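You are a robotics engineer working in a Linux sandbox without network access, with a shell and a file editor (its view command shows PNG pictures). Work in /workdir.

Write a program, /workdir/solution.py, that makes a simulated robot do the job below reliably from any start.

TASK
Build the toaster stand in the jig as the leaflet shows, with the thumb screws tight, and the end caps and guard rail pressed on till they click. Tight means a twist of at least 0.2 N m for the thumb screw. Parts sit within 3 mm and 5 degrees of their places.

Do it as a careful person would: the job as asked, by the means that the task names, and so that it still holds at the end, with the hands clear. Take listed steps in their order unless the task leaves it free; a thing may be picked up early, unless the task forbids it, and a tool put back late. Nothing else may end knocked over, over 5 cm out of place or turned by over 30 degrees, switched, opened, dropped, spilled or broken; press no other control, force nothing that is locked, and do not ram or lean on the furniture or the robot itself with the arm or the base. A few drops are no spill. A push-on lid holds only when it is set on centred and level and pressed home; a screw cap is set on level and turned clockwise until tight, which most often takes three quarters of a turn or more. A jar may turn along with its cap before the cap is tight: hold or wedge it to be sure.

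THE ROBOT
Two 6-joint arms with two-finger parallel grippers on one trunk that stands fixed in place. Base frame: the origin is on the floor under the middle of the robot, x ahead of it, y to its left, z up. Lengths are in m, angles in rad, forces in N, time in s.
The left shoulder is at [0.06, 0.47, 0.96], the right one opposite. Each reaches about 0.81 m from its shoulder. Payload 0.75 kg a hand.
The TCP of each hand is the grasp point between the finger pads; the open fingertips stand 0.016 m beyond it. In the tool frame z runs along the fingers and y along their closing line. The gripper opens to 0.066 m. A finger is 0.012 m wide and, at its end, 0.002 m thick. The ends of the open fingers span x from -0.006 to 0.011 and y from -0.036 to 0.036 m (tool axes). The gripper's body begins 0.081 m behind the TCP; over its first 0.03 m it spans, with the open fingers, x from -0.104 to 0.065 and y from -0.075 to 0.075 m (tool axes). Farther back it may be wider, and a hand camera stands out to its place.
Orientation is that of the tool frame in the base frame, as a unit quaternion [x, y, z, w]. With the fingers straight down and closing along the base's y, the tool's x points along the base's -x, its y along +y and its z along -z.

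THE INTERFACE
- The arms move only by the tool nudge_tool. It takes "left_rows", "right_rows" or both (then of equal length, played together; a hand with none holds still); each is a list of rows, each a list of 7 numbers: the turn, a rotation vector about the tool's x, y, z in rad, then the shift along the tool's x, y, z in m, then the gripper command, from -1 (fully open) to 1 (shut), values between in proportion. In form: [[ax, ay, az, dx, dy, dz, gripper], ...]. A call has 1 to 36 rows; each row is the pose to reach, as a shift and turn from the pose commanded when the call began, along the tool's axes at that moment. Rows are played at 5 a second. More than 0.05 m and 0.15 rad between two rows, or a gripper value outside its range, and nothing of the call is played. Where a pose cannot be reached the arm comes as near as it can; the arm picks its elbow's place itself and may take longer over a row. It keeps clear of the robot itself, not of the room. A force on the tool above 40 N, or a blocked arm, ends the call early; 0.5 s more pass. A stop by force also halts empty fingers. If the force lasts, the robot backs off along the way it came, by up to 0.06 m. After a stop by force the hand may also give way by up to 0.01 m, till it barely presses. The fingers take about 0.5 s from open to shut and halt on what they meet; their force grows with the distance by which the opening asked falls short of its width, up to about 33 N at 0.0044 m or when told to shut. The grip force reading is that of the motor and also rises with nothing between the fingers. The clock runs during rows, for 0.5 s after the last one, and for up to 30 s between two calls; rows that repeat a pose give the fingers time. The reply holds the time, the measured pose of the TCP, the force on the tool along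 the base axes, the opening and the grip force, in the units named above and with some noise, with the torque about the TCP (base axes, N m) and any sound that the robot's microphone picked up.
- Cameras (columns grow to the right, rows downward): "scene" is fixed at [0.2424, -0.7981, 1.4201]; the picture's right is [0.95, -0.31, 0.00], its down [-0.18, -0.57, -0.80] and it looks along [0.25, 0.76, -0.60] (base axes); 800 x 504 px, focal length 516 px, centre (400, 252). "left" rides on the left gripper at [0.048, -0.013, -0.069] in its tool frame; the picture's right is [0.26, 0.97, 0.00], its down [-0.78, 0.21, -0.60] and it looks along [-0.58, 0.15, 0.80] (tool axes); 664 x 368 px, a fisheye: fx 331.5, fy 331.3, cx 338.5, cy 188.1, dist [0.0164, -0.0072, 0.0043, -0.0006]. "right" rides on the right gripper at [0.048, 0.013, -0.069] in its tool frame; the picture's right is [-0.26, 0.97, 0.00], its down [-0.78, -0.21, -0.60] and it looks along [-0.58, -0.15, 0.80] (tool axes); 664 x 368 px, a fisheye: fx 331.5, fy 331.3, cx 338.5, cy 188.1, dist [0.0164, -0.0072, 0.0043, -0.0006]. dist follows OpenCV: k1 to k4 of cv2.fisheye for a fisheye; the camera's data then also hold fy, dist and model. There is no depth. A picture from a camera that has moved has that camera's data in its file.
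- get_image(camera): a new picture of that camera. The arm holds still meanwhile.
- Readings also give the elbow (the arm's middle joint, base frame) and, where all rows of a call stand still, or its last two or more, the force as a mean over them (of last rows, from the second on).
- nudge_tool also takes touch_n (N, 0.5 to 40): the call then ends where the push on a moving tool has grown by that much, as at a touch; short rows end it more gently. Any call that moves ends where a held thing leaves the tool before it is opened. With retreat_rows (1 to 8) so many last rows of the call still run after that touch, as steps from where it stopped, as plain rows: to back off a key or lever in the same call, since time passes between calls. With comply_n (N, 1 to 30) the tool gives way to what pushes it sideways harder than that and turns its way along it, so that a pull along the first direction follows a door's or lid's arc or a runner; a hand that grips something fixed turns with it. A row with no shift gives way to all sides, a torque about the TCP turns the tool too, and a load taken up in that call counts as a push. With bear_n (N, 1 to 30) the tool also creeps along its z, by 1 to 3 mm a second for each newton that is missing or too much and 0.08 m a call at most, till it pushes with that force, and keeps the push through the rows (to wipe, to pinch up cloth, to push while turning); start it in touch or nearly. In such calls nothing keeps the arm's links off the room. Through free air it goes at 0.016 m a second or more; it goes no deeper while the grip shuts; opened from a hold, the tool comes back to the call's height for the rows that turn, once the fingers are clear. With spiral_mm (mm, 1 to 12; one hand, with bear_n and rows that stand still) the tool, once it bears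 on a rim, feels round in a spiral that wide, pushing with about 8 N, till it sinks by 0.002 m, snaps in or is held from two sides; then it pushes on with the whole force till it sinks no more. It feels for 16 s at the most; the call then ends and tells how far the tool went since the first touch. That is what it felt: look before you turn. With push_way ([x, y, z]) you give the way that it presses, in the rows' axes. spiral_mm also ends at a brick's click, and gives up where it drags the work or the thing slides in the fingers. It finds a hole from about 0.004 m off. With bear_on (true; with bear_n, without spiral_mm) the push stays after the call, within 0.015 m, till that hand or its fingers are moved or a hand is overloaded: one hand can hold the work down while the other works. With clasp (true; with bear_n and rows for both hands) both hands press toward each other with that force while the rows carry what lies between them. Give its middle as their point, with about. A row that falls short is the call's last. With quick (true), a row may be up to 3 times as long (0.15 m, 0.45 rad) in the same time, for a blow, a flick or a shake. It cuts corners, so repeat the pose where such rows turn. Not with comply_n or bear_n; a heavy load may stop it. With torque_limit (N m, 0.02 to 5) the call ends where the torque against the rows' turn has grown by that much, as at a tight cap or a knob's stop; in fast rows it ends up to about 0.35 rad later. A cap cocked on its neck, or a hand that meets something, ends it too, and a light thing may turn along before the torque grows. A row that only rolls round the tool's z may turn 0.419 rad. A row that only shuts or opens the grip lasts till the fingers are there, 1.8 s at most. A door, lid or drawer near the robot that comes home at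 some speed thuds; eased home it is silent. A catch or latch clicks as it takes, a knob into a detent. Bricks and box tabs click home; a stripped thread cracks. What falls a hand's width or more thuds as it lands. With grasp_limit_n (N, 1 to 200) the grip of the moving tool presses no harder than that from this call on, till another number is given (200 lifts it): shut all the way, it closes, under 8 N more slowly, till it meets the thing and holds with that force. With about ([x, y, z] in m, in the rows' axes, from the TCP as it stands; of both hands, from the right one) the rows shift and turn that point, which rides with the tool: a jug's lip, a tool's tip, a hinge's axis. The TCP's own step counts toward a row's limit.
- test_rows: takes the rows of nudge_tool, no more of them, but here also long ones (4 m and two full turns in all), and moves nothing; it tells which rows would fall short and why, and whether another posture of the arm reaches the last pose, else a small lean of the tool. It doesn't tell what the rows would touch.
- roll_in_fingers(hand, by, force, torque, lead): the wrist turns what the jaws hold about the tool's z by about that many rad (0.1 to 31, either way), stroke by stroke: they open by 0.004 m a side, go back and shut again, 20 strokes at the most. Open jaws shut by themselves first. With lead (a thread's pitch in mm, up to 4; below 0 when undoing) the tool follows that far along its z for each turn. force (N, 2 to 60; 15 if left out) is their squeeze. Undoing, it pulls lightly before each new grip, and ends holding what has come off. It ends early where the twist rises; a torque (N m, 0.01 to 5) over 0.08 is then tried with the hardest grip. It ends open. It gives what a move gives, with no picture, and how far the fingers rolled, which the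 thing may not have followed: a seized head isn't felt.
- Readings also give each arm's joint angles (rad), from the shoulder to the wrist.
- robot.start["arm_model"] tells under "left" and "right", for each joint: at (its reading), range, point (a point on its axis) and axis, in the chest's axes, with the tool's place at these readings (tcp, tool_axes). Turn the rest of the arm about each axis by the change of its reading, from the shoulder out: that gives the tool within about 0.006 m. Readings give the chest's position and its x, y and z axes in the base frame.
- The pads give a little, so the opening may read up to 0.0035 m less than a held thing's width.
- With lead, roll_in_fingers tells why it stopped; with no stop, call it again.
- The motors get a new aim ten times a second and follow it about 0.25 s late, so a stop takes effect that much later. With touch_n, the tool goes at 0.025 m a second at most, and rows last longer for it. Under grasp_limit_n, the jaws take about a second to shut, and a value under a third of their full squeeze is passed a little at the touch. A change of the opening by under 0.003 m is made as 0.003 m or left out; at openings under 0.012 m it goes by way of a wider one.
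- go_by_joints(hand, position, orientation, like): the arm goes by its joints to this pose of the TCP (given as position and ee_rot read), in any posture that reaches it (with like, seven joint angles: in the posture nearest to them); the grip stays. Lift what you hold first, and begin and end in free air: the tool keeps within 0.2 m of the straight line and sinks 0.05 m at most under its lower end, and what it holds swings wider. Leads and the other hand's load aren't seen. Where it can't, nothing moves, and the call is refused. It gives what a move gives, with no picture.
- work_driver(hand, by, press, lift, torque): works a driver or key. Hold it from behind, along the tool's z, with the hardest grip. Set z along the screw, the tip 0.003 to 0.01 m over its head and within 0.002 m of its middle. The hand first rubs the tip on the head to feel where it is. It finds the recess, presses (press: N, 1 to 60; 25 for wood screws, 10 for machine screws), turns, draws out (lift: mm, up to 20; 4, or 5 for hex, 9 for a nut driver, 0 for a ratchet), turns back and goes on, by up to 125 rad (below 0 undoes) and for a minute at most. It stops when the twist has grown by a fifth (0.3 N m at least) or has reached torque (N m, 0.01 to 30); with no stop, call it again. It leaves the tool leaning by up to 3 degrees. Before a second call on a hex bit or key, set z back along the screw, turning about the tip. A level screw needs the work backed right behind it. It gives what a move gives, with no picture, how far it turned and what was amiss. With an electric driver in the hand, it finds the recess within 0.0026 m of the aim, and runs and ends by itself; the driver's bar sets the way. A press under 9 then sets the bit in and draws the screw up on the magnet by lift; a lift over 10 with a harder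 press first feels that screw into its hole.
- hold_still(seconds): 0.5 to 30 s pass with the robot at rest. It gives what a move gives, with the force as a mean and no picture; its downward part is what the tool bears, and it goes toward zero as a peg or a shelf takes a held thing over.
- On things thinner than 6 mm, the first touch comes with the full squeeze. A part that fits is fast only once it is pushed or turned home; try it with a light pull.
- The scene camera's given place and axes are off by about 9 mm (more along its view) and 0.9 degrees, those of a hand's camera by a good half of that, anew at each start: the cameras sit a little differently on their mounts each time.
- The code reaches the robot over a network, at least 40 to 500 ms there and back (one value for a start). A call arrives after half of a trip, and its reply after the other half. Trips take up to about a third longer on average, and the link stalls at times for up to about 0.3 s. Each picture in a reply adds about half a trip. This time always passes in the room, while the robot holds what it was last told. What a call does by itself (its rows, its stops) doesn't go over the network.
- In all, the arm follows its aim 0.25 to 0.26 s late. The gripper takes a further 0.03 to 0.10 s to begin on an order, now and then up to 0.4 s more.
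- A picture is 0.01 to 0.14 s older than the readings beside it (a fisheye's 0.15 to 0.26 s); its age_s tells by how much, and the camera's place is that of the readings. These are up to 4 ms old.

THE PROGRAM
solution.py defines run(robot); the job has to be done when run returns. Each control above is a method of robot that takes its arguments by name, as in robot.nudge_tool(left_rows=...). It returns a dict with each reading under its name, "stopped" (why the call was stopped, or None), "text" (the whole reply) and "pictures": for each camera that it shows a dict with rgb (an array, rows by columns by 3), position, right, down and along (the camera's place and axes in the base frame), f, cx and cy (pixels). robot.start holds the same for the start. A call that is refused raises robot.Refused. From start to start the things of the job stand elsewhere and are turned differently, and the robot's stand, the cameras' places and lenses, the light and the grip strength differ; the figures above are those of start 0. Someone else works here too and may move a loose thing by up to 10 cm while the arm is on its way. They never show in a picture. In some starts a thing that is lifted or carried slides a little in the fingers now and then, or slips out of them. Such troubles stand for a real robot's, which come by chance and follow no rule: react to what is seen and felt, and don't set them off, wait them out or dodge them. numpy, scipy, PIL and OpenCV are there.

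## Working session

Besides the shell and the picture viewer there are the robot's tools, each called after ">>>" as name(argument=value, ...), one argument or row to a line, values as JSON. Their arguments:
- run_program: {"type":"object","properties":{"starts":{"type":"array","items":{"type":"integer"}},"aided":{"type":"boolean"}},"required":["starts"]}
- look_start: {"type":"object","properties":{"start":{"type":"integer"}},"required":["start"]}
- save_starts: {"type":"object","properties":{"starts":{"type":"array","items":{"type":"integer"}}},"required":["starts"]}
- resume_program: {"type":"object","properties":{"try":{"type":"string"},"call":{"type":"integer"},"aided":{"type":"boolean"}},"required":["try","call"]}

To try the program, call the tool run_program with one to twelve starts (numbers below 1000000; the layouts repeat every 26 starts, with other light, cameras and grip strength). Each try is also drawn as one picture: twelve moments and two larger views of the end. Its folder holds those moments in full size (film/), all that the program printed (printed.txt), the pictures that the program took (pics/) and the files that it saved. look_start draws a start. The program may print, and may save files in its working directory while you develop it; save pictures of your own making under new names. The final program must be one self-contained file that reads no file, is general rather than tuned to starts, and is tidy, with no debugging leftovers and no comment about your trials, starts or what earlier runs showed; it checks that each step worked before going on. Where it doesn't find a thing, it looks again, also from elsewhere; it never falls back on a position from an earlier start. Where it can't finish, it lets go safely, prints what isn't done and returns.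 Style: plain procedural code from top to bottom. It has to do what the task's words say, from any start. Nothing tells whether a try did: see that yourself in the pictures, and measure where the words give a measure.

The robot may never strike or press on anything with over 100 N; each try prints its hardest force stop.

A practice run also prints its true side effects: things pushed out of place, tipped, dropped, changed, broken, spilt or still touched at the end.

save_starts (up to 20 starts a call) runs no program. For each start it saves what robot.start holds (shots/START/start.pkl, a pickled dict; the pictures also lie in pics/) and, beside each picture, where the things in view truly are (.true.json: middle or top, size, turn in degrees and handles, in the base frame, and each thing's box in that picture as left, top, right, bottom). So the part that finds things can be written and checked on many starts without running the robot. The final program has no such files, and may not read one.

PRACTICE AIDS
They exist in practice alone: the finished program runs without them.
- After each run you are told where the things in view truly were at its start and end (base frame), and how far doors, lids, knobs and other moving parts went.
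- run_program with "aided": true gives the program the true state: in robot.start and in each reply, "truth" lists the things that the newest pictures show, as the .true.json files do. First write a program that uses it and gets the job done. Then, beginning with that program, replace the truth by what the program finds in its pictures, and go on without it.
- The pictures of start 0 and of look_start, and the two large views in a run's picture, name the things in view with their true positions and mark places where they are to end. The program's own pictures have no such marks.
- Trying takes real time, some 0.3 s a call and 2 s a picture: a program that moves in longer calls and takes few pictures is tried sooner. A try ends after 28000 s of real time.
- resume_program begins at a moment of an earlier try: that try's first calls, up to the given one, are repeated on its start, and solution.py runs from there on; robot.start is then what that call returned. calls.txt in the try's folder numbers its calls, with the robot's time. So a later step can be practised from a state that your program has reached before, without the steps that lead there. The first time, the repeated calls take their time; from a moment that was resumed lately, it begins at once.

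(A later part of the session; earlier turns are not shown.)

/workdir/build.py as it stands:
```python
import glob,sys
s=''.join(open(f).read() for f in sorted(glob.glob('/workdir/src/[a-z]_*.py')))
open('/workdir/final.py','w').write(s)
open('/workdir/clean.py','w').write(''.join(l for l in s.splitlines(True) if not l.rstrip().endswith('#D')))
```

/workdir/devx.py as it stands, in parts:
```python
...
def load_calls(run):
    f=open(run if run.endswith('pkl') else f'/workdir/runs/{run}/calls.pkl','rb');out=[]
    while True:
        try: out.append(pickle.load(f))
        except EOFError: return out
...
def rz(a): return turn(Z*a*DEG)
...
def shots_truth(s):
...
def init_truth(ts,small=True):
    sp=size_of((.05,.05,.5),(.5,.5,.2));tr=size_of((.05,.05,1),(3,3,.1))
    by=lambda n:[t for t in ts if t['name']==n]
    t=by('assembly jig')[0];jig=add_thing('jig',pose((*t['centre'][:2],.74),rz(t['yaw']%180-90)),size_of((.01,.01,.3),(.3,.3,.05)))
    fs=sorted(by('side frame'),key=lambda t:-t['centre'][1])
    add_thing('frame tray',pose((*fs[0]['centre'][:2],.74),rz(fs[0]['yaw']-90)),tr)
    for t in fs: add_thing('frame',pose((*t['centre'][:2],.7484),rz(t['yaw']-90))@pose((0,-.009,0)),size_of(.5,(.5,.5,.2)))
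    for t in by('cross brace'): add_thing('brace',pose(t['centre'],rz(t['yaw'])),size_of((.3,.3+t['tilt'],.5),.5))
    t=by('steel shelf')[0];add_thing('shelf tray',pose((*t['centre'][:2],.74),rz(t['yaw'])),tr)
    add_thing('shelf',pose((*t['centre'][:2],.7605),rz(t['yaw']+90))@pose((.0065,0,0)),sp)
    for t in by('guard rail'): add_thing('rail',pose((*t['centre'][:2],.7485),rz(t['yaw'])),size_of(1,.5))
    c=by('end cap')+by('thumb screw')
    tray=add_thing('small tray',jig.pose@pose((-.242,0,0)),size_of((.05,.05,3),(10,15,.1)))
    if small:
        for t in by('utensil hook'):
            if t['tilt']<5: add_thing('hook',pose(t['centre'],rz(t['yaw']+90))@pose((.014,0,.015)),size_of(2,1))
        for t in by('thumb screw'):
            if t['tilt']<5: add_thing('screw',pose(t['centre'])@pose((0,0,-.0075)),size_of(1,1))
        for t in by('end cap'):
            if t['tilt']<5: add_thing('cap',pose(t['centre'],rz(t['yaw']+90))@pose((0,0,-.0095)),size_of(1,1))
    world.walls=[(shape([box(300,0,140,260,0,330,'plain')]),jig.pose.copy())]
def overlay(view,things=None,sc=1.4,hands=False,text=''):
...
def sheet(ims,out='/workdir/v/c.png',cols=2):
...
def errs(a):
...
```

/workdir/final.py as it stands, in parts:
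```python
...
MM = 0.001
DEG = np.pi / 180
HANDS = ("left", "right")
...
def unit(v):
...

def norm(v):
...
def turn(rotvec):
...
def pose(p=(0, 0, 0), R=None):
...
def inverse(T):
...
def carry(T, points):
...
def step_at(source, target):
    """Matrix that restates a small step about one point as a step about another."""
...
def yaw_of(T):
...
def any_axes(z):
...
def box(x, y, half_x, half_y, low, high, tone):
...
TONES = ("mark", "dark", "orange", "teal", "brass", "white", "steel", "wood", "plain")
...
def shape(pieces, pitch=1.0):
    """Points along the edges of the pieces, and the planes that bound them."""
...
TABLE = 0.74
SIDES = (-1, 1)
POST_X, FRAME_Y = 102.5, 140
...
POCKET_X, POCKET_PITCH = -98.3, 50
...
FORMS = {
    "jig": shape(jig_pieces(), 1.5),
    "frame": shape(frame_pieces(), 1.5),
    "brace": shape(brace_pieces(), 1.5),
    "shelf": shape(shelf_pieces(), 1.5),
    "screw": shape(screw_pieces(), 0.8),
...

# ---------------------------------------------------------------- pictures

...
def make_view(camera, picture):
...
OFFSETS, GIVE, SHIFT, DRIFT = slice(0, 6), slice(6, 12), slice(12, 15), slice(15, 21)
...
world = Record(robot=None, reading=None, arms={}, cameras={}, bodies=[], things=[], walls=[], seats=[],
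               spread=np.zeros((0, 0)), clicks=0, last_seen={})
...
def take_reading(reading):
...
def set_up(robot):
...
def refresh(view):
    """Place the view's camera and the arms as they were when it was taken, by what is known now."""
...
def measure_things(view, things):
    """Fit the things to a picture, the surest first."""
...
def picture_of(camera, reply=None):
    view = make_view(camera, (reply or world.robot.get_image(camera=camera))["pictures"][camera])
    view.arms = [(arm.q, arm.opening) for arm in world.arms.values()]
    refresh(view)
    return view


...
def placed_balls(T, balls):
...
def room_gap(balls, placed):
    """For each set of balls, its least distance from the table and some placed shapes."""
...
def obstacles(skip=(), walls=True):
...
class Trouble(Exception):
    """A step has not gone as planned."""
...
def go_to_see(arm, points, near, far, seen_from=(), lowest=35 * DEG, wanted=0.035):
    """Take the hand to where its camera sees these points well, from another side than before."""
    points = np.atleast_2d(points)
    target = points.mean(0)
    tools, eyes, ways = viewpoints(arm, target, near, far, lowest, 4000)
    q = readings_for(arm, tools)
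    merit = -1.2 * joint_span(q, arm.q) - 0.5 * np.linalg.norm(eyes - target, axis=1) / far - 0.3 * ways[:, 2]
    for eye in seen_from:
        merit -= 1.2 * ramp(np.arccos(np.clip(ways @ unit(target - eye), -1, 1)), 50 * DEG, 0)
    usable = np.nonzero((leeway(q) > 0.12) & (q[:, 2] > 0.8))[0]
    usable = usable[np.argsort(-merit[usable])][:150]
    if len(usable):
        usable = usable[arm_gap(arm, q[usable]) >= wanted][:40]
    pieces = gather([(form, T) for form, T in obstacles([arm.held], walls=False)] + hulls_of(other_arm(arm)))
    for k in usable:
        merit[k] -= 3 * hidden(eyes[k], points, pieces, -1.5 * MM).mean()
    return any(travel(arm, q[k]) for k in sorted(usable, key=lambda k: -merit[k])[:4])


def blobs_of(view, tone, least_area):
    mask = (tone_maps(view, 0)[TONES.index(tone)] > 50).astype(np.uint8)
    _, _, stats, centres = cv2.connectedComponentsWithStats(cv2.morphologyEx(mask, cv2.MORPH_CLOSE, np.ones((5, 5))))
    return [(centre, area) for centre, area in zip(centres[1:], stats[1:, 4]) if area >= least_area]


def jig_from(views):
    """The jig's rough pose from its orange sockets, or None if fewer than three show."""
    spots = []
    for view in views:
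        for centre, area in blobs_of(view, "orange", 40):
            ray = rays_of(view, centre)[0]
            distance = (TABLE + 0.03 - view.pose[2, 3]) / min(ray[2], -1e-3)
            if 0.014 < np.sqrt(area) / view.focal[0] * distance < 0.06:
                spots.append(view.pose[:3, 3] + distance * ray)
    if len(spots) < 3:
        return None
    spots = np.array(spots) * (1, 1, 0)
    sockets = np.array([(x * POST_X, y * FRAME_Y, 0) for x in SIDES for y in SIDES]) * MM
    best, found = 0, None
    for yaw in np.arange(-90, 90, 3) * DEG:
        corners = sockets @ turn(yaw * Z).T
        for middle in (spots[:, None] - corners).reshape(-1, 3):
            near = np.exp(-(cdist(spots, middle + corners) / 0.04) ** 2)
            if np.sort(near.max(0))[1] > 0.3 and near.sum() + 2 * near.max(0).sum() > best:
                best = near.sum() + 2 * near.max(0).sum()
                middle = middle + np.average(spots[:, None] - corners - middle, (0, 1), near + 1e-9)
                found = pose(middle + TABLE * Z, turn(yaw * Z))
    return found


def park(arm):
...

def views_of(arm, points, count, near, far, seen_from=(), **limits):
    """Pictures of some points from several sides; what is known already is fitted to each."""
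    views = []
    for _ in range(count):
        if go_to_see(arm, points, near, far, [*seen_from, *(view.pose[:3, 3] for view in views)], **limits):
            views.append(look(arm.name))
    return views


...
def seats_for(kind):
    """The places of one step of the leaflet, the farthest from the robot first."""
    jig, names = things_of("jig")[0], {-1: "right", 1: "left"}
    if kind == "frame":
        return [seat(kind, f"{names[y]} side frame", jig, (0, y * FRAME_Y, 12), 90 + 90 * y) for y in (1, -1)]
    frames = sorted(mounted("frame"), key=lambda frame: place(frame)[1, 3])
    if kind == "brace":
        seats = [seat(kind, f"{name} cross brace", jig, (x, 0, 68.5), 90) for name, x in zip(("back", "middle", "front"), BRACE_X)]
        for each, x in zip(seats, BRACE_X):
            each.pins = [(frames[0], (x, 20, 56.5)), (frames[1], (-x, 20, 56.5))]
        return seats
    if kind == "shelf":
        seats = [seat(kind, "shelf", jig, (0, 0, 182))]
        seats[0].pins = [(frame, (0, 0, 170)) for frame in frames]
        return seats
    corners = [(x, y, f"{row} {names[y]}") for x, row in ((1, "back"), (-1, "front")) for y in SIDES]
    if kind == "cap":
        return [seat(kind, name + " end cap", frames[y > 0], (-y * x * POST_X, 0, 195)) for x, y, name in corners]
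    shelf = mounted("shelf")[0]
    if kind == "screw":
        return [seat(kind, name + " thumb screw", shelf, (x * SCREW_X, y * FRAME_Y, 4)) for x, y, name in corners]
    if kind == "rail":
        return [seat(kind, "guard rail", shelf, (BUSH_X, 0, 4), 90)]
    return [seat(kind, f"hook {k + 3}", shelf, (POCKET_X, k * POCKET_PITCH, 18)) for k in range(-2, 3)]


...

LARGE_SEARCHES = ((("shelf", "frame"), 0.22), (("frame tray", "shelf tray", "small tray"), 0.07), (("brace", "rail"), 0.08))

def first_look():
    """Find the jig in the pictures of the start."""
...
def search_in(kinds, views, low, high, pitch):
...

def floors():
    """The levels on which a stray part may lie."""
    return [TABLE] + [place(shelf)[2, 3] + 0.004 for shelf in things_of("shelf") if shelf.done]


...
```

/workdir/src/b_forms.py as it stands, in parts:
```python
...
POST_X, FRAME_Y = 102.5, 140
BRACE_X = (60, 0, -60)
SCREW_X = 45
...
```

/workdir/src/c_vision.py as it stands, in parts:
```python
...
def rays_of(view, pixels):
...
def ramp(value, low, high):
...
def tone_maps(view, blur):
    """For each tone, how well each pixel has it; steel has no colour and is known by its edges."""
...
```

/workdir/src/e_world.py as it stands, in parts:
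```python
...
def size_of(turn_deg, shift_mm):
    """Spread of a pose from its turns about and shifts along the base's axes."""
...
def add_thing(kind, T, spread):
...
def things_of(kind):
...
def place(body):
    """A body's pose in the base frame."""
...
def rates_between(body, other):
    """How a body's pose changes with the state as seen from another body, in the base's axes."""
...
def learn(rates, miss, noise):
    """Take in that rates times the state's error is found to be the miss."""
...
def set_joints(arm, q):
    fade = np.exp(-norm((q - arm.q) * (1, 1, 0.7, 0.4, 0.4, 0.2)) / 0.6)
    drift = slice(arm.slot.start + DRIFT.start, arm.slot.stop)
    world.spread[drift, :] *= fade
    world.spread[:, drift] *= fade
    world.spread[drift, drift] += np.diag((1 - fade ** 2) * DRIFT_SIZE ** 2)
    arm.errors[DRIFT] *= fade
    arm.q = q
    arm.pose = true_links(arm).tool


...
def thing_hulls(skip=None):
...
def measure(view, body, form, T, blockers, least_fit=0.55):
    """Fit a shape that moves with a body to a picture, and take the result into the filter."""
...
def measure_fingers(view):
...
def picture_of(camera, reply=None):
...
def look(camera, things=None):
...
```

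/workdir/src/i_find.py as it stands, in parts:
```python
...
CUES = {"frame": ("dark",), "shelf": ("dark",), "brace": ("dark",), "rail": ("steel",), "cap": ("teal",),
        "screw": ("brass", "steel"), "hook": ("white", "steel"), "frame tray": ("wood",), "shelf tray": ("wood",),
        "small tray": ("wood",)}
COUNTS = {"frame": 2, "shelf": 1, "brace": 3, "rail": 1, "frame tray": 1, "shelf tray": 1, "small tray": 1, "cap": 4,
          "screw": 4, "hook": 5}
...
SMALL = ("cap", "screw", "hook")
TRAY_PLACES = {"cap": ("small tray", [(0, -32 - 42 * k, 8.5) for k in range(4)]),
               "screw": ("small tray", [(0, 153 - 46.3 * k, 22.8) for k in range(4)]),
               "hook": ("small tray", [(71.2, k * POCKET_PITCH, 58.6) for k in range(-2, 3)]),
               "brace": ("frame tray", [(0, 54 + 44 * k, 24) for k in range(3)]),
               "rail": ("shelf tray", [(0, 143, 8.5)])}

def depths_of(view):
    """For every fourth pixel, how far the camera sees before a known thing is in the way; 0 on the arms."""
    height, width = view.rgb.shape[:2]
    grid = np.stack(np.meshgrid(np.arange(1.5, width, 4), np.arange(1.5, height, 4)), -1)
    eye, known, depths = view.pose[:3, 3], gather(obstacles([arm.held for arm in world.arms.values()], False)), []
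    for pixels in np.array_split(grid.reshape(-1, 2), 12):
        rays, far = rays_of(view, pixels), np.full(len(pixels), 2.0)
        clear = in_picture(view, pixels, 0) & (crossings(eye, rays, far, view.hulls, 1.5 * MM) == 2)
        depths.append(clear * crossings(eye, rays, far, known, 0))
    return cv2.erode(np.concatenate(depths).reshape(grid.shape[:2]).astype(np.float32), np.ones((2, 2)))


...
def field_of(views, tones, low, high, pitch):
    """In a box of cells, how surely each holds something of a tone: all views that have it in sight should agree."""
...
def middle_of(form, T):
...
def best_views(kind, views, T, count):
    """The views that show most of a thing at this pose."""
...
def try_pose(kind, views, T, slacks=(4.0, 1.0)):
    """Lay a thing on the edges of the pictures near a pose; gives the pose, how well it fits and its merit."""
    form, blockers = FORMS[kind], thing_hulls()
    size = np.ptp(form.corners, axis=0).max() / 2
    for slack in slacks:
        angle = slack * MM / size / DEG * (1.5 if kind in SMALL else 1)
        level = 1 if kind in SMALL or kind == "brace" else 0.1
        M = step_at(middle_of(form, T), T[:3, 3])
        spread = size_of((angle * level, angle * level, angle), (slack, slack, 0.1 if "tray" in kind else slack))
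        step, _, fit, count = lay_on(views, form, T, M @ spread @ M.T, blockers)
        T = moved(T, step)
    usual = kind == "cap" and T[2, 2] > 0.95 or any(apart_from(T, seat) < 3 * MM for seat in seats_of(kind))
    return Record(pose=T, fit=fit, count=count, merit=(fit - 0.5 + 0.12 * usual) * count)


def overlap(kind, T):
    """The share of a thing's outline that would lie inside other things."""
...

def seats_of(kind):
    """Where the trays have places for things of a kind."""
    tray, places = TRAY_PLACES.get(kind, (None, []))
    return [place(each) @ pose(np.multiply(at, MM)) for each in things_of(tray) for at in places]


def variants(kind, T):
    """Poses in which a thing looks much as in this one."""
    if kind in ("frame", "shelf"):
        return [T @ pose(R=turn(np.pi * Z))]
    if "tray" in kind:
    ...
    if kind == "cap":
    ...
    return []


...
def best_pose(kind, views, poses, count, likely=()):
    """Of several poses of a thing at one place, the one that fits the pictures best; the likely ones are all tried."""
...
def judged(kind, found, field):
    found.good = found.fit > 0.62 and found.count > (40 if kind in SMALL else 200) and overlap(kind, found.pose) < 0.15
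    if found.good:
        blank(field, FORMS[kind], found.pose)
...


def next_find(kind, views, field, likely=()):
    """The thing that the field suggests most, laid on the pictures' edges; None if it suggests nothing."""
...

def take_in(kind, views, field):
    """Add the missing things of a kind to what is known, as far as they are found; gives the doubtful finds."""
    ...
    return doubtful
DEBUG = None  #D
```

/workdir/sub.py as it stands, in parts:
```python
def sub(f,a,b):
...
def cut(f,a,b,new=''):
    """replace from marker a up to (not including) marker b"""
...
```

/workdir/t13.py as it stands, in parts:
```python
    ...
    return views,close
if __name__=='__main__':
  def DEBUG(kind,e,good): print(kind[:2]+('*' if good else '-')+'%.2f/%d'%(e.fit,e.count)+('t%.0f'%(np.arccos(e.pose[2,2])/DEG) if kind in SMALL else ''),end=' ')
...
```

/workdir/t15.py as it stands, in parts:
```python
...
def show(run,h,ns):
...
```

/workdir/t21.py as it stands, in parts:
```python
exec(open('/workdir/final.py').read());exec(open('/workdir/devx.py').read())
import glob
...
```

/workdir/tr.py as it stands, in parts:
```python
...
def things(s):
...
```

```bash
cd /workdir; cat > t30.py <<'EOF'
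# offline survey replay: python t30.py RUN.. [-v] [-p]
exec(open('/workdir/final.py').read());exec(open('/workdir/devx.py').read())
import resource
np.set_printoptions(precision=1)
V='-v' in sys.argv
def trace(*a):
    if V: print('   ',' '.join(map(_f,a)))
def replay_views(run):
    calls=load_calls(run)
    class F: start=calls[0][2]
    set_up(F);jig=first_look();views=[]
    for k,kw,r in calls[1:]:
        if k!='get_image': take_reading(r);continue
        views.append((kw['camera'],r,[(a.q,a.opening) for a in world.arms.values()]))
    return jig,views
def take(v):
    view=make_view(v[0],v[1]['pictures'][v[0]]);view.arms=v[2];refresh(view);measure_things(view,world.things);return view
def to_truth(s):
    tr=shots_truth(s);t=[t for t in tr if t['name']=='assembly jig'][0]
    return pose((*t['centre'][:2],.74),rz(t['yaw']%180-90))@inverse(world.things[0].pose),tr
if __name__=='__main__':
  for run in [a for a in sys.argv[1:] if a[0]!='-']:
    t=time.time();jig,raw=replay_views(run);n=[v[0] for v in raw].index('scene')+1
    views=[take(v) for v in raw[:n]];J=jig.pose.copy()
    for view in views: measure_things(view,[jig])
    for kinds, top in LARGE_SEARCHES[:1]:
        search_in(kinds, views, (0.22, J[1, 3] - 0.62, TABLE + 0.002), J[:3, 3] + (0.17, 0.62, top), 0.005)
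    for v in views: refresh(v)
    print(run,[(v.camera[0],'%.2f/%d'%v.fits['jig 1'] if 'jig 1' in v.fits else v.fits) for v in views],time.time()-t)
    sheet([overlay(v,sc=.95) for v in views[:10]],cols=3)
EOF
python t30.py 033_start82 -v
```

```text
    find shelf - [533.5 263.4 771.1] tilt 0.34 fit 0.54
    find shelf - [531.5 271.5 759.7] tilt 0.06 fit 0.39
    find shelf - [604.2 -427.7 761.3] tilt 0.13 fit 0.42
    find shelf - [545.4 262.5 759.6] tilt 0.19 fit 0.35
    find shelf - [490.0 -219.7 762.4] tilt 0.14 fit 0.35
    find frame * [534.7 -406.3 853.4] tilt 0.19 fit 0.71
    find frame * [535.4 -471.8 852.5] tilt 0.11 fit 0.77
033_start82 [('r', {'jig 5': (0.8508689341027748, 294)}), ('r', {'jig 5': (0.8348693234285451, 351)}), ('r', {'jig 5': (0.7369958302452734, 220)}), ('r', {'jig 5': (0.8366369130716524, 133)}), ('r', {'jig 5': (0.8547256487920135, 179)}), ('l', {'jig 5': (0.5839406377006615, 319)}), ('l', {'jig 5': (0.6948867581319301, 263)}), ('l', {'jig 5': (0.0, 0)}), ('l', {'jig 5': (0.19704523349937614, 171)}), ('l', {'jig 5': (0.3189616616949288, 220)}), ('s', {'jig 5': (0.8879093245526152, 319)})] 7.260390281677246
```

View /workdir/v/c.png

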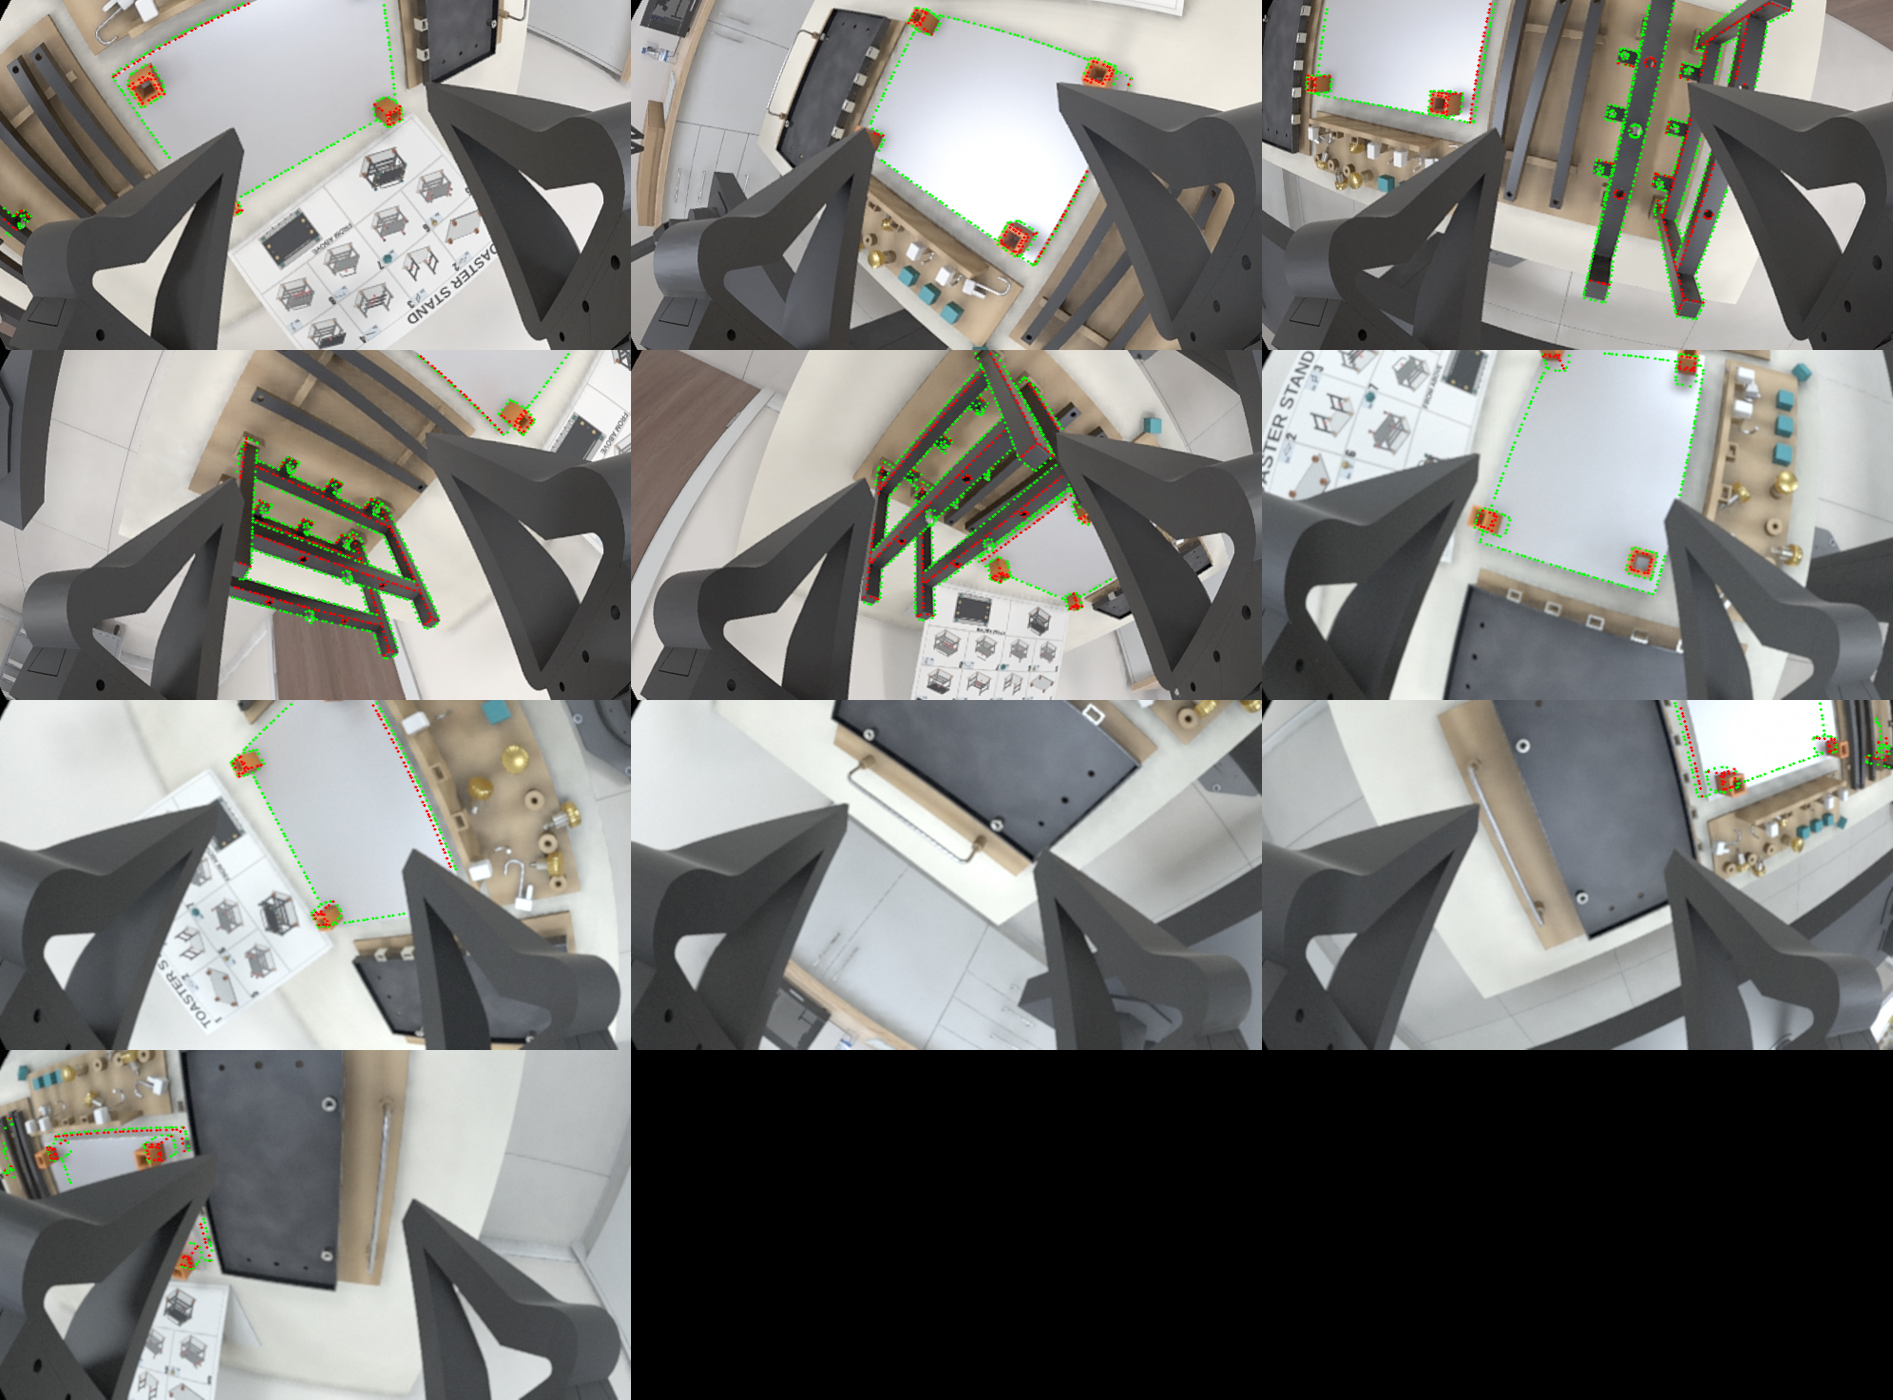

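```bash
cd /workdir; cp -r src src_bak3; cat sub.py; python - <<'EOF'
from sub import *
sub('h_look','''def blobs_of(view, tone, least_area):
    mask = (tone_maps(view, 0)[TONES.index(tone)] > 50).astype(np.uint8)
    _, _, stats, centres = cv2.connectedComponentsWithStats(cv2.morphologyEx(mask, cv2.MORPH_CLOSE, np.ones((5, 5))))
    return [(centre, area) for centre, area in zip(centres[1:], stats[1:, 4]) if area >= least_area]


def jig_from(views):
    """The jig's rough pose from its orange sockets, or None if fewer than three show."""
    spots = []
    for view in views:
        for centre, area in blobs_of(view, "orange", 40):
            ray = rays_of(view, centre)[0]
            distance = (TABLE + 0.03 - view.pose[2, 3]) / min(ray[2], -1e-3)
            if 0.014 < np.sqrt(area) / view.focal[0] * distance < 0.06:
                spots.append(view.pose[:3, 3] + distance * ray)
    if len(spots) < 3:
        return None
    spots = np.array(spots) * (1, 1, 0)
    sockets = np.array([(x * POST_X, y * FRAME_Y, 0) for x in SIDES for y in SIDES]) * MM
    best, found = 0, None
    for yaw in np.arange(-90, 90, 3) * DEG:
        corners = sockets @ turn(yaw * Z).T
''','''def orange_spots(view):
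    """The orange blobs that have about the size of a socket: their pixels, places on the table and sizes."""
    mask = (tone_maps(view, 0)[TONES.index("orange")] > 50).astype(np.uint8)
    _, _, stats, centres = cv2.connectedComponentsWithStats(cv2.morphologyEx(mask, cv2.MORPH_CLOSE, np.ones((5, 5))))
    spots = []
    for centre, area in zip(centres[1:], stats[1:, 4]):
        ray = rays_of(view, centre)[0]
        distance = (TABLE + SOCKETS[0, 2] - view.pose[2, 3]) / min(ray[2], -1e-3)
        size = np.sqrt(area) / view.focal[0] * distance
        if area >= 40 and 0.014 < size < 0.06:
            spots.append(Record(pixel=centre, point=view.pose[:3, 3] + distance * ray, size=size))
    return spots


def take_sockets(view, jig):
    """Take a picture's orange blobs for the jig's sockets, the likeliest pair first; gives how many are taken."""
    refresh(view)
    pairs, taken = list(itertools.product(orange_spots(view), range(4))), 0
    while pairs:
        options, moves = [], rates_between(jig, world.cameras[view.camera])
        for spot, k in pairs:
            point, across = carry(jig.pose, SOCKETS[k]), any_axes(rays_of(view, spot.pixel)[0])[:, :2].T
            rates, miss = across @ (step_at(jig.pose[:3, 3], point) @ moves)[3:], across @ (view.pose[:3, 3] - point)
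            noise = np.eye(2) * np.interp(spot.size, (0.018, 0.032), (0.011, 0.004)) ** 2
            options.append((miss @ np.linalg.solve(rates @ world.spread @ rates.T + noise, miss), spot, k, rates, miss, noise))
        surprise, spot, k, *lesson = min(options, key=lambda option: option[0])
        if surprise > 12:
            break
        learn(*lesson)
        refresh(view)
        pairs, taken = [pair for pair in pairs if pair[0] is not spot and pair[1] != k], taken + 1
    return taken


def jig_from(views):
    """The jig's rough pose from its orange sockets, or None if fewer than three show."""
    spots = [spot.point for view in views for spot in orange_spots(view)]
    if len(spots) < 3:
        return None
    spots = np.array(spots) * (1, 1, 0)
    best, found = 0, None
    for yaw in np.arange(-90, 90, 3) * DEG:
        corners = SOCKETS * (1, 1, 0) @ turn(yaw * Z).T
''')
sub('b_forms','''BRACE_X =''','''SOCKETS = np.array([(x * POST_X, y * FRAME_Y, 30) for x in SIDES for y in SIDES]) * MM
BRACE_X =''')
EOF
python build.py
cat > t31.py <<'EOF'
exec(open('/workdir/t30.py').read().split("if __name__")[0])
def load(run):
    calls=load_calls(run)
    class F: start=calls[0][2]
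    set_up(F);first=[picture_of(c,F.start) for c in ('scene',*HANDS)];raw=[]
    for v in first[1:]: measure_fingers(v)
    jig=add_thing('jig',jig_from(first),size_of((.02,.02,4),(20,20,.1)))
    for k,kw,r in calls[1:]:
        if k!='get_image': take_reading(r);continue
        raw.append(picture_of(kw['camera'],r))
    n=[v.camera for v in raw].index('scene')+1
    return jig,first,raw[:n],raw[n:]
if __name__=='__main__':
  for run in [a for a in sys.argv[1:] if a[0]!='-']:
    jig,first,views,close=load(run)
    n=[take_sockets(v,jig) for v in first+views]
    order=[v for k,v in sorted(zip(n,first+views),key=lambda p:-p[0]) if k]
    for v in order: measure_things(v,[jig])
    for v in first+views+close: measure_things(v,[jig])
    print(run,n,' '.join('%s%.2f'%(v.camera[0],v.fits[jig.name][0]) for v in first+views+close))
    if V:
        for a in world.arms.values(): print(errs(a))
EOF
python t31.py $(ls runs | grep -E '^03[23]_')
```

```text
def sub(f,a,b):
    f='/workdir/src/'+f;s=open(f).read();assert s.count(a)==1,(f,a,s.count(a));open(f,'w').write(s.replace(a,b))
def cut(f,a,b,new=''):
    """replace from marker a up to (not including) marker b"""
    f='/workdir/src/'+f;s=open(f).read();assert s.count(a)==1,(f,a,s.count(a));i=s.index(a);j=s.index(b,i+1) if b else len(s);open(f,'w').write(s[:i]+new+s[j:])Traceback (most recent call last):
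  File "<stdin>", line 2, in <module>
  File "/workdir/sub.py", line 2, in sub
    f='/workdir/src/'+f;s=open(f).read();assert s.count(a)==1,(f,a,s.count(a));open(f,'w').write(s.replace(a,b))
                          ~~~~^^^
FileNotFoundError: [Errno 2] No such file or directory: '/workdir/src/h_look'
Traceback (most recent call last):
  File "/workdir/t31.py", line 16, in <module>
    n=[take_sockets(v,jig) for v in first+views]
       ^^^^^^^^^^^^
NameError: name 'take_sockets' is not defined
```

```bash
cd /workdir; sed -i "s#f='/workdir/src/'+f;#f='/workdir/src/'+f+('' if f.endswith('.py') else '.py');#" sub.py; python - <<'EOF'
from sub import *
cut('h_look','def blobs_of(','        for middle in (spots[:, None]','''def orange_spots(view):
    """The orange blobs that have about the size of a socket: their pixels, places on the table and sizes."""
    mask = (tone_maps(view, 0)[TONES.index("orange")] > 50).astype(np.uint8)
    _, _, stats, centres = cv2.connectedComponentsWithStats(cv2.morphologyEx(mask, cv2.MORPH_CLOSE, np.ones((5, 5))))
    spots = []
    for centre, area in zip(centres[1:], stats[1:, 4]):
        ray = rays_of(view, centre)[0]
        distance = (TABLE + SOCKETS[0, 2] - view.pose[2, 3]) / min(ray[2], -1e-3)
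        size = np.sqrt(area) / view.focal[0] * distance
        if area >= 40 and 0.014 < size < 0.06:
            spots.append(Record(pixel=centre, point=view.pose[:3, 3] + distance * ray, size=size))
    return spots


def take_sockets(view, jig):
    """Take a picture's orange blobs for the jig's sockets, the likeliest pair first; gives how many are taken."""
    refresh(view)
    pairs, taken = list(itertools.product(orange_spots(view), range(4))), 0
    while pairs:
        options, moves = [], rates_between(jig, world.cameras[view.camera])
        for spot, k in pairs:
            point, across = carry(jig.pose, SOCKETS[k]), any_axes(rays_of(view, spot.pixel)[0])[:, :2].T
            rates, miss = across @ (step_at(jig.pose[:3, 3], point) @ moves)[3:], across @ (view.pose[:3, 3] - point)
            noise = np.eye(2) * np.interp(spot.size, (0.018, 0.032), (0.011, 0.004)) ** 2
            options.append((miss @ np.linalg.solve(rates @ world.spread @ rates.T + noise, miss), spot, k, rates, miss, noise))
        surprise, spot, k, *lesson = min(options, key=lambda option: option[0])
        if surprise > 12:
            break
        learn(*lesson)
        refresh(view)
        pairs, taken = [pair for pair in pairs if pair[0] is not spot and pair[1] != k], taken + 1
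    return taken


def jig_from(views):
    """The jig's rough pose from its orange sockets, or None if fewer than three show."""
    spots = [spot.point for view in views for spot in orange_spots(view)]
    if len(spots) < 3:
        return None
    spots = np.array(spots) * (1, 1, 0)
    best, found = 0, None
    for yaw in np.arange(-90, 90, 3) * DEG:
        corners = SOCKETS * (1, 1, 0) @ turn(yaw * Z).T
''')
sub('b_forms','''BRACE_X =''','''SOCKETS = np.array([(x * POST_X, y * FRAME_Y, 30) for x in SIDES for y in SIDES]) * MM
BRACE_X =''')
EOF
python build.py; python t31.py $(ls runs | grep -E '^033_')
```

```text
033_start78 [4, 2, 4, 2, 4, 1, 4, 2, 3, 4, 0, 1, 3, 4] s0.93 l0.78 r0.81 r0.69 r0.89 r0.76 r0.72 r0.79 l0.92 l0.78 l0.00 l0.83 l0.84 s0.93 r0.80 r0.56 r0.67 l0.82 l0.68 l0.95
033_start79 [4, 4, 3, 4, 3, 1, 2, 1, 2, 3, 1, 4, 4, 1] s0.87 l0.77 r0.71 r0.72 r0.89 r0.77 r0.72 r0.79 l0.83 l0.87 l0.94 l0.84 l0.79 s0.94 r0.86 r0.84 r0.92 l0.93 l0.64 l0.88
033_start80 [4, 4, 3, 3, 3, 1, 4, 3, 3, 3, 0, 2, 3, 3] s0.83 l0.86 r0.59 r0.75 r0.90 r0.80 r0.75 r0.73 l0.89 l0.68 l0.00 l0.85 l0.79 s0.82 r0.79 r0.82 r0.94 l0.83 l0.68 l0.98
033_start81 [4, 2, 3, 3, 2, 0, 4, 1, 4, 4, 1, 2, 4, 4] s0.86 l0.85 r0.84 r0.82 r0.92 r0.82 r0.77 r0.69 l0.85 l0.84 l0.71 l0.81 l0.73 s0.85 r0.72 r0.88 r0.81 l0.59 l0.73 l0.94
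033_start82 [4, 2, 2, 2, 4, 2, 1, 3, 4, 2, 0, 2, 3, 4] s0.89 l0.76 r0.88 r0.84 r0.85 r0.74 r0.85 r0.86 l0.88 l0.78 l0.00 l0.75 l0.66 s0.89 r0.90 r0.62 r0.91 l0.91 l0.53 l0.86
033_start83 [4, 4, 3, 4, 3, 1, 4, 1, 4, 4, 0, 1, 2, 2] s0.79 l0.68 r0.77 r0.79 r0.91 r0.78 r0.87 r0.75 l0.85 l0.70 l0.00 l0.71 l0.69 s0.79 r0.93 r0.77 r0.88 l0.68 l0.56 l0.92
033_start84 [3, 3, 4, 4, 3, 1, 4, 1, 3, 3, 0, 2, 3, 4] s0.93 l0.89 r0.79 r0.89 r0.88 r0.84 r0.81 r0.73 l0.90 l0.90 l0.00 l0.86 l0.74 s0.92 r0.87 r0.91 r0.68 l0.82 l0.67 l0.80
033_start85 [4, 3, 3, 3, 2, 1, 2, 2, 4, 4, 0, 1, 3, 4] s0.87 l0.79 r0.87 r0.80 r0.94 r0.87 r0.79 r0.89 l0.90 l0.85 l0.00 l0.74 l0.74 s0.87 r0.94 r0.93 r0.74 l0.91 l0.64 l0.88
033_start86 [4, 3, 3, 3, 4, 3, 1, 3, 4, 3, 0, 2, 2, 4] s0.88 l0.87 r0.70 r0.79 r0.87 r0.76 r0.94 r0.81 l0.90 l0.85 l0.00 l0.78 l0.80 s0.89 r0.83 r1.00 r0.65 l0.89 l0.67 l0.97
```

```bash
cd /workdir; python - <<'EOF'
from sub import *
cut('i_find','TRAY_PLACES = {','def depths_of','''TRAY_PLACES = {"cap": ("small tray", 0, [(0, -32 - 42 * k, 8.5) for k in range(4)]),
               "screw": ("small tray", 0, [(0, 153 - 46.3 * k, 22.8) for k in range(4)]),
               "hook": ("small tray", 0, [(71.2, k * POCKET_PITCH, 58.6) for k in range(-2, 3)]),
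               "frame": ("frame tray", 0, [(0, -9, 8.4), (0, -74, 8.4)]),
               "brace": ("frame tray", 0, [(0, 54 + 44 * k, 24) for k in range(3)]),
               "shelf": ("shelf tray", 90, [(0, 6.5, 20.4)]),
               "rail": ("shelf tray", 0, [(0, 143, 8.5)])}


''')
cut('i_find','def seats_of(','def variants','''def tray_places(kind):
    """The places that a tray has for parts of a kind, in the tray's axes."""
    _, yaw, places = TRAY_PLACES[kind]
    return [pose(np.multiply(at, MM), turn(yaw * DEG * Z)) for at in places]


def usual_places(kind):
    """Where parts of a kind would be if they were in their tray, and where a tray would be under its large parts."""
    if kind in TRAY_PLACES:
        return [place(tray) @ at for tray in things_of(TRAY_PLACES[kind][0]) for at in tray_places(kind)]
    under = [place(part) @ inverse(at) for part in things_of(kind.split()[0]) for at in tray_places(part.kind)]
    return [pose((*T[:2, 3], TABLE), turn(yaw_of(T) * Z)) for T in under]


''')
import re
s=open('src/i_find.py').read().replace('seats_of(','usual_places(');open('src/i_find.py','w').write(s)
sub('i_find','''    found.good = found.fit > 0.62 and found.count > (40 if kind in SMALL else 200) and overlap(kind, found.pose) < 0.15
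''','''    afloat = room_gap(placed_balls(found.pose, np.pad(FORMS[kind].corners, ((0, 0), (0, 1)))), obstacles(walls=False)) > 4 * MM
    found.good = (found.fit > 0.62 + 0.1 * (afloat and kind in SMALL) and found.count > (40 if kind in SMALL else 200)
                  and overlap(kind, found.pose) < 0.15)
''')
cut('i_find','def take_in(','DEBUG = None','''def missing(kinds):
    return [kind for kind in kinds if len(things_of(kind)) < COUNTS[kind]]


def take_in(kind, views, field):
    """Add the missing things of a kind to what is known, as far as they are found."""
    usual = [best_pose(kind, views, [T], 1) for T in usual_places(kind) if kind not in SMALL and missing([kind])]
    usual, doubtful = sorted(usual, key=lambda found: found.merit), 0
    while missing([kind]) and doubtful < 5:
        found = judged(kind, usual.pop(), field) if usual else next_find(kind, views, field)
        if found is None:
            break
        if DEBUG: DEBUG(kind, found, found.good)  #D
        if not found.good:
            doubtful += not usual
            continue
        level = 3 if kind in SMALL else 1 if kind == "brace" else 0.3
        thing = add_thing(kind, found.pose, size_of((level, level, 3 if kind in SMALL else 1), 2))
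        for view in best_views(kind, views, found.pose, 4):
            measure(view, thing, thing.form, place(thing), thing_hulls(thing))
        take_reading(world.reading)


def search_in(kinds, views, low, high, pitch):
    if missing(kinds):
        field = field_of(views, sorted({tone for kind in missing(kinds) for tone in CUES[kind]}), low, high, pitch)
        for kind in kinds:
            take_in(kind, views, field)
''')
cut('z_job','LARGE_SEARCHES =','def floors','''LARGE = ((("shelf", "frame"), 0.22), (("frame tray", "shelf tray", "small tray"), 0.07), (("brace", "rail"), 0.08))


def first_look():
    """Find the jig in the pictures of the start, or else in new ones; gives it and the pictures."""
    views = [picture_of(camera, world.robot.start) for camera in ("scene", *HANDS)]
    for view in views[1:]:
        measure_fingers(view)
    world.walls = [(shape([box(700, 0, 450, 900, 0, 1000 * TABLE + 230, "plain")]), np.eye(4))]
    for attempt in range(4):
        if jig_from(views) is not None:
            jig = add_thing("jig", jig_from(views), size_of((0.02, 0.02, 4), (20, 20, 0.1)))
            for view in views:
                take_sockets(view, jig)
            return jig, views
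        for arm in world.arms.values():
            views += views_of(arm, (0.55, -0.15 * attempt * arm.sign, TABLE), 1, 0.35, 0.5, fit=False)
            park(arm)
        views.append(picture_of("scene"))
    raise Trouble("the jig is not to be seen")


def find_large(jig, views, fresh):
    """Get to know the arms' errors from the jig in fresh pictures, and find the large things in all of them."""
    shown = [take_sockets(view, jig) for view in fresh]
    for view in [fresh[k] for k in np.argsort(shown)[::-1] if shown[k]] + fresh:
        measure_things(view, world.things)
    x, y, _ = jig.pose[:3, 3]
    for kinds, top in LARGE * 2:
        search_in(kinds, views, (0.22, y - 0.62, TABLE + 0.002), (x + 0.17, y + 0.62, TABLE + top), 0.005)


def find_small(jig, views):
    middle = jig.pose[:3, 3]
    search_in(["small tray"], views, middle + (-0.35, -0.25, 0.002), middle + (-0.06, 0.25, 0.07), 0.005)
    for kinds in (("cap", "screw"), ("hook",)):
        search_in(kinds, views, middle + (-0.33, -0.25, 0.002), middle + (-0.06, 0.25, 0.09), 0.0025)


def survey():
    """Look the table over, first from high above, and find the parts and their trays."""
    jig, _ = first_look()
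    J, wide, close = jig.pose.copy(), [], []
    leaflet = (shape([box(300, 0, 140, 260, 0, 330, "plain")]), J)
    world.walls = [leaflet, (shape([box(0, 0, 400, 900, 0, 230, "plain")]), J)]
    park(world.arms["left"])
    for _ in range(3):
        fresh = []
        for arm in reversed(world.arms.values()):
            for spot, count in (((-0.03, 0, 0.02), 2), ((-0.09, -0.36 * arm.sign, 0.06), 3)):
                fresh += views_of(arm, carry(J, spot), count, 0.3, 0.42, wide, 50 * DEG, fit=False)
            park(arm)
        fresh.append(picture_of("scene"))
        wide += fresh
        find_large(jig, wide, fresh)
        if not missing(kind for kinds, _ in LARGE for kind in kinds):
            break
    world.walls = [leaflet, (shape([box(-200, 0, 100, 220, 0, 65, "plain")]), J)]
    for _ in range(2):
        for arm in reversed(world.arms.values()):
            close += views_of(arm, carry(J, (-0.2, -0.09 * arm.sign, 0.02)), 3, 0.19, 0.26, close, 55 * DEG)
            park(arm)
        find_small(jig, close + wide[:10])
        if not missing(SMALL):
            break
    world.walls = [leaflet]


''')
cut('h_look','def views_of(',None,'''def views_of(arm, points, count, near, far, before=(), lowest=35 * DEG, fit=True):
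    """Pictures of some points from other sides than before; what is known already is fitted to each."""
    views = []
    for _ in range(count):
        if go_to_see(arm, points, near, far, [view.pose[:3, 3] for view in (*before, *views)], lowest):
            views.append(look(arm.name) if fit else picture_of(arm.name))
    return views
''')
sub('h_look','''    for eye in seen_from:
        merit -= 1.2 * ramp(np.arccos(np.clip(ways @ unit(target - eye), -1, 1)), 50 * DEG, 0)
''','''    for eye in seen_from:
        merit -= 1.2 * ramp(np.arccos(np.clip(ways @ unit(target - eye), -1, 1)), 50 * DEG, 0) * (norm(target - eye) < 1.3 * far)
''')
sub('e_world','    arm.errors[DRIFT] *= fade\n','    arm.errors = np.append(arm.errors[:DRIFT.start], arm.errors[DRIFT] * fade)\n')
EOF
python build.py
cat > t31.py <<'EOF'
exec(open('/workdir/t30.py').read().split("if __name__")[0])
NM={'frame':'side frame','shelf':'steel shelf','brace':'cross brace','rail':'guard rail','cap':'end cap','screw':'thumb screw','hook':'utensil hook'}
def some_calls(run,n):
    f=open(f'/workdir/runs/{run}/calls.pkl','rb');out=[]
    while sum(c[0]=='get_image' for c in out)<n:
        try: out.append(pickle.load(f))
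        except EOFError: break
    return out
def load(run,count=17):
    calls=some_calls(run,count)
    class F: start=calls[0][2]
    set_up(F);jig,first=first_look();raw=[];world.walls=[]
    for k,kw,r in calls[1:]:
        if k!='get_image': take_reading(r);continue
        raw.append(picture_of(kw['camera'],r))
    n=[v.camera for v in raw].index('scene')+1
    return jig,raw[:n],raw[n:]
def report(run):
    G,tr=to_truth(int(run.split('start')[1]));out=[]
    for t in world.things:
        if t.kind in NM:
            c=middle_of(t.form,G@place(t));d=min([norm(c-u['centre'])*1000 for u in tr if u['name']==NM[t.kind]],default=99)
            if d>12 and sum(u['name']==NM[t.kind] for u in tr)==COUNTS[t.kind]: out.append('FALSE %s %s'%(t.kind,np.round(c*1000)))
    return ' '.join(out)
if __name__=='__main__':
  for run in [a for a in sys.argv[1:] if a[0]!='-']:
    t=time.time();jig,wide,close=load(run);find_large(jig,wide,wide);m=missing(k for k in COUNTS if k not in SMALL);t1=time.time()-t
    for v in close: measure_things(v,world.things)
    find_small(jig,close+wide[:10])
    print(run,'%.0f %.0fs'%(t1,time.time()-t),m,[(k,len(things_of(k))) for k in missing(COUNTS)],report(run),flush=True)
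    if '-p' in sys.argv:
        for v in close: refresh(v)
        sheet([overlay(v,sc=1.4) for v in close],cols=2)
EOF
(python t31.py $(ls runs | grep -E '^033_') > v/a.txt &  python t31.py $(ls runs | grep -E '^032_') > v/b.txt; wait); cat v/a.txt v/b.txt
```

```text
033_start78 9 27s [] [] FALSE brace [ 512. -257.  759.]
033_start79 10 28s [] [] FALSE brace [ 471. -263.  764.]
033_start80 11 34s [] [('hook', 4)] 
033_start81 17 38s [] [('hook', 4)] 
033_start82 10 29s [] [] 
033_start83 11 33s [] [('hook', 2)] 
033_start84 10 27s [] [] 
033_start85 12 32s [] [] 
033_start86 10 29s [] [] 
032_start52 10 27s [] [] 
032_start54 9 26s [] [] 
032_start55 9 32s [] [('hook', 4)] 
032_start61 10 31s [] [('hook', 4)] 
032_start62 10 29s [] [] 
032_start64 14 32s [] [('hook', 3)] 
032_start66 10 27s [] [] FALSE brace [ 432. -359.  774.]
032_start69 11 33s [] [] FALSE hook [ 533. -366.  770.]
```

```bash
cd /workdir; for s in 0 1 14; do python tr.py $s | grep -i brace; done; python tr.py 5 | grep -i hook; python t31.py 033_start83 -v -p | grep -E "hook|brace"
```

```text
   cross brace [0.518, -0.356, 0.764] 0.0 0 [0.757, 0.772] {}
   cross brace [0.518, -0.312, 0.764] 0.0 0 [0.757, 0.772] {}
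   cross brace [0.456, -0.26, 0.764] 5.0 3 [0.749, 0.778] {}
   cross brace [0.468, -0.356, 0.764] 0.0 0 [0.757, 0.772] {}
   cross brace [0.468, -0.312, 0.764] 0.0 0 [0.757, 0.772] {}
   cross brace [0.447, -0.261, 0.764] 179.0 0 [0.757, 0.772] {}
   cross brace [0.442, -0.454, 0.764] 2.0 0 [0.757, 0.772] {}
   cross brace [0.441, -0.41, 0.764] 2.0 0 [0.757, 0.772] {}
   cross brace [0.349, -0.355, 0.764] 178.0 7 [0.741, 0.787] {}
   utensil hook [0.396, -0.18, 0.765] 53.0 80 [0.742, 0.789] {}
   utensil hook [0.351, -0.144, 0.754] -164.0 83 [0.744, 0.765] {}
   utensil hook [0.354, 0.008, 0.754] 82.0 83 [0.744, 0.765] {}
   utensil hook [0.285, 0.122, 0.76] -150.0 38 [0.726, 0.795] {}
   utensil hook [0.311, 0.144, 0.756] -65.0 81 [0.733, 0.78] {}
    find brace * [471.0 -269.8 764.2] tilt 0.52 fit 0.90
    find brace * [471.1 -357.9 763.9] tilt 0.86 fit 0.85
    find brace * [471.2 -313.9 764.2] tilt 0.19 fit 0.89
    find hook * [355.9 7.9 755.1] tilt 83.7 fit 0.80
    find hook - [472.2 -222.7 758.2] tilt 50.9 fit 0.50
    find hook - [288.1 120.9 762.7] tilt 84.3 fit 0.52
    find hook * [401.2 -182.6 765.7] tilt 64.9 fit 0.74
    find hook - [272.5 190.4 763.2] tilt 146.0 fit 0.36
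    find hook - [321.2 193.5 797.1] tilt 42.6 fit 0.41
    find hook - [423.1 -41.2 764.5] tilt 96.7 fit 0.41
033_start83 10 29s [] [('hook', 2)] 
```

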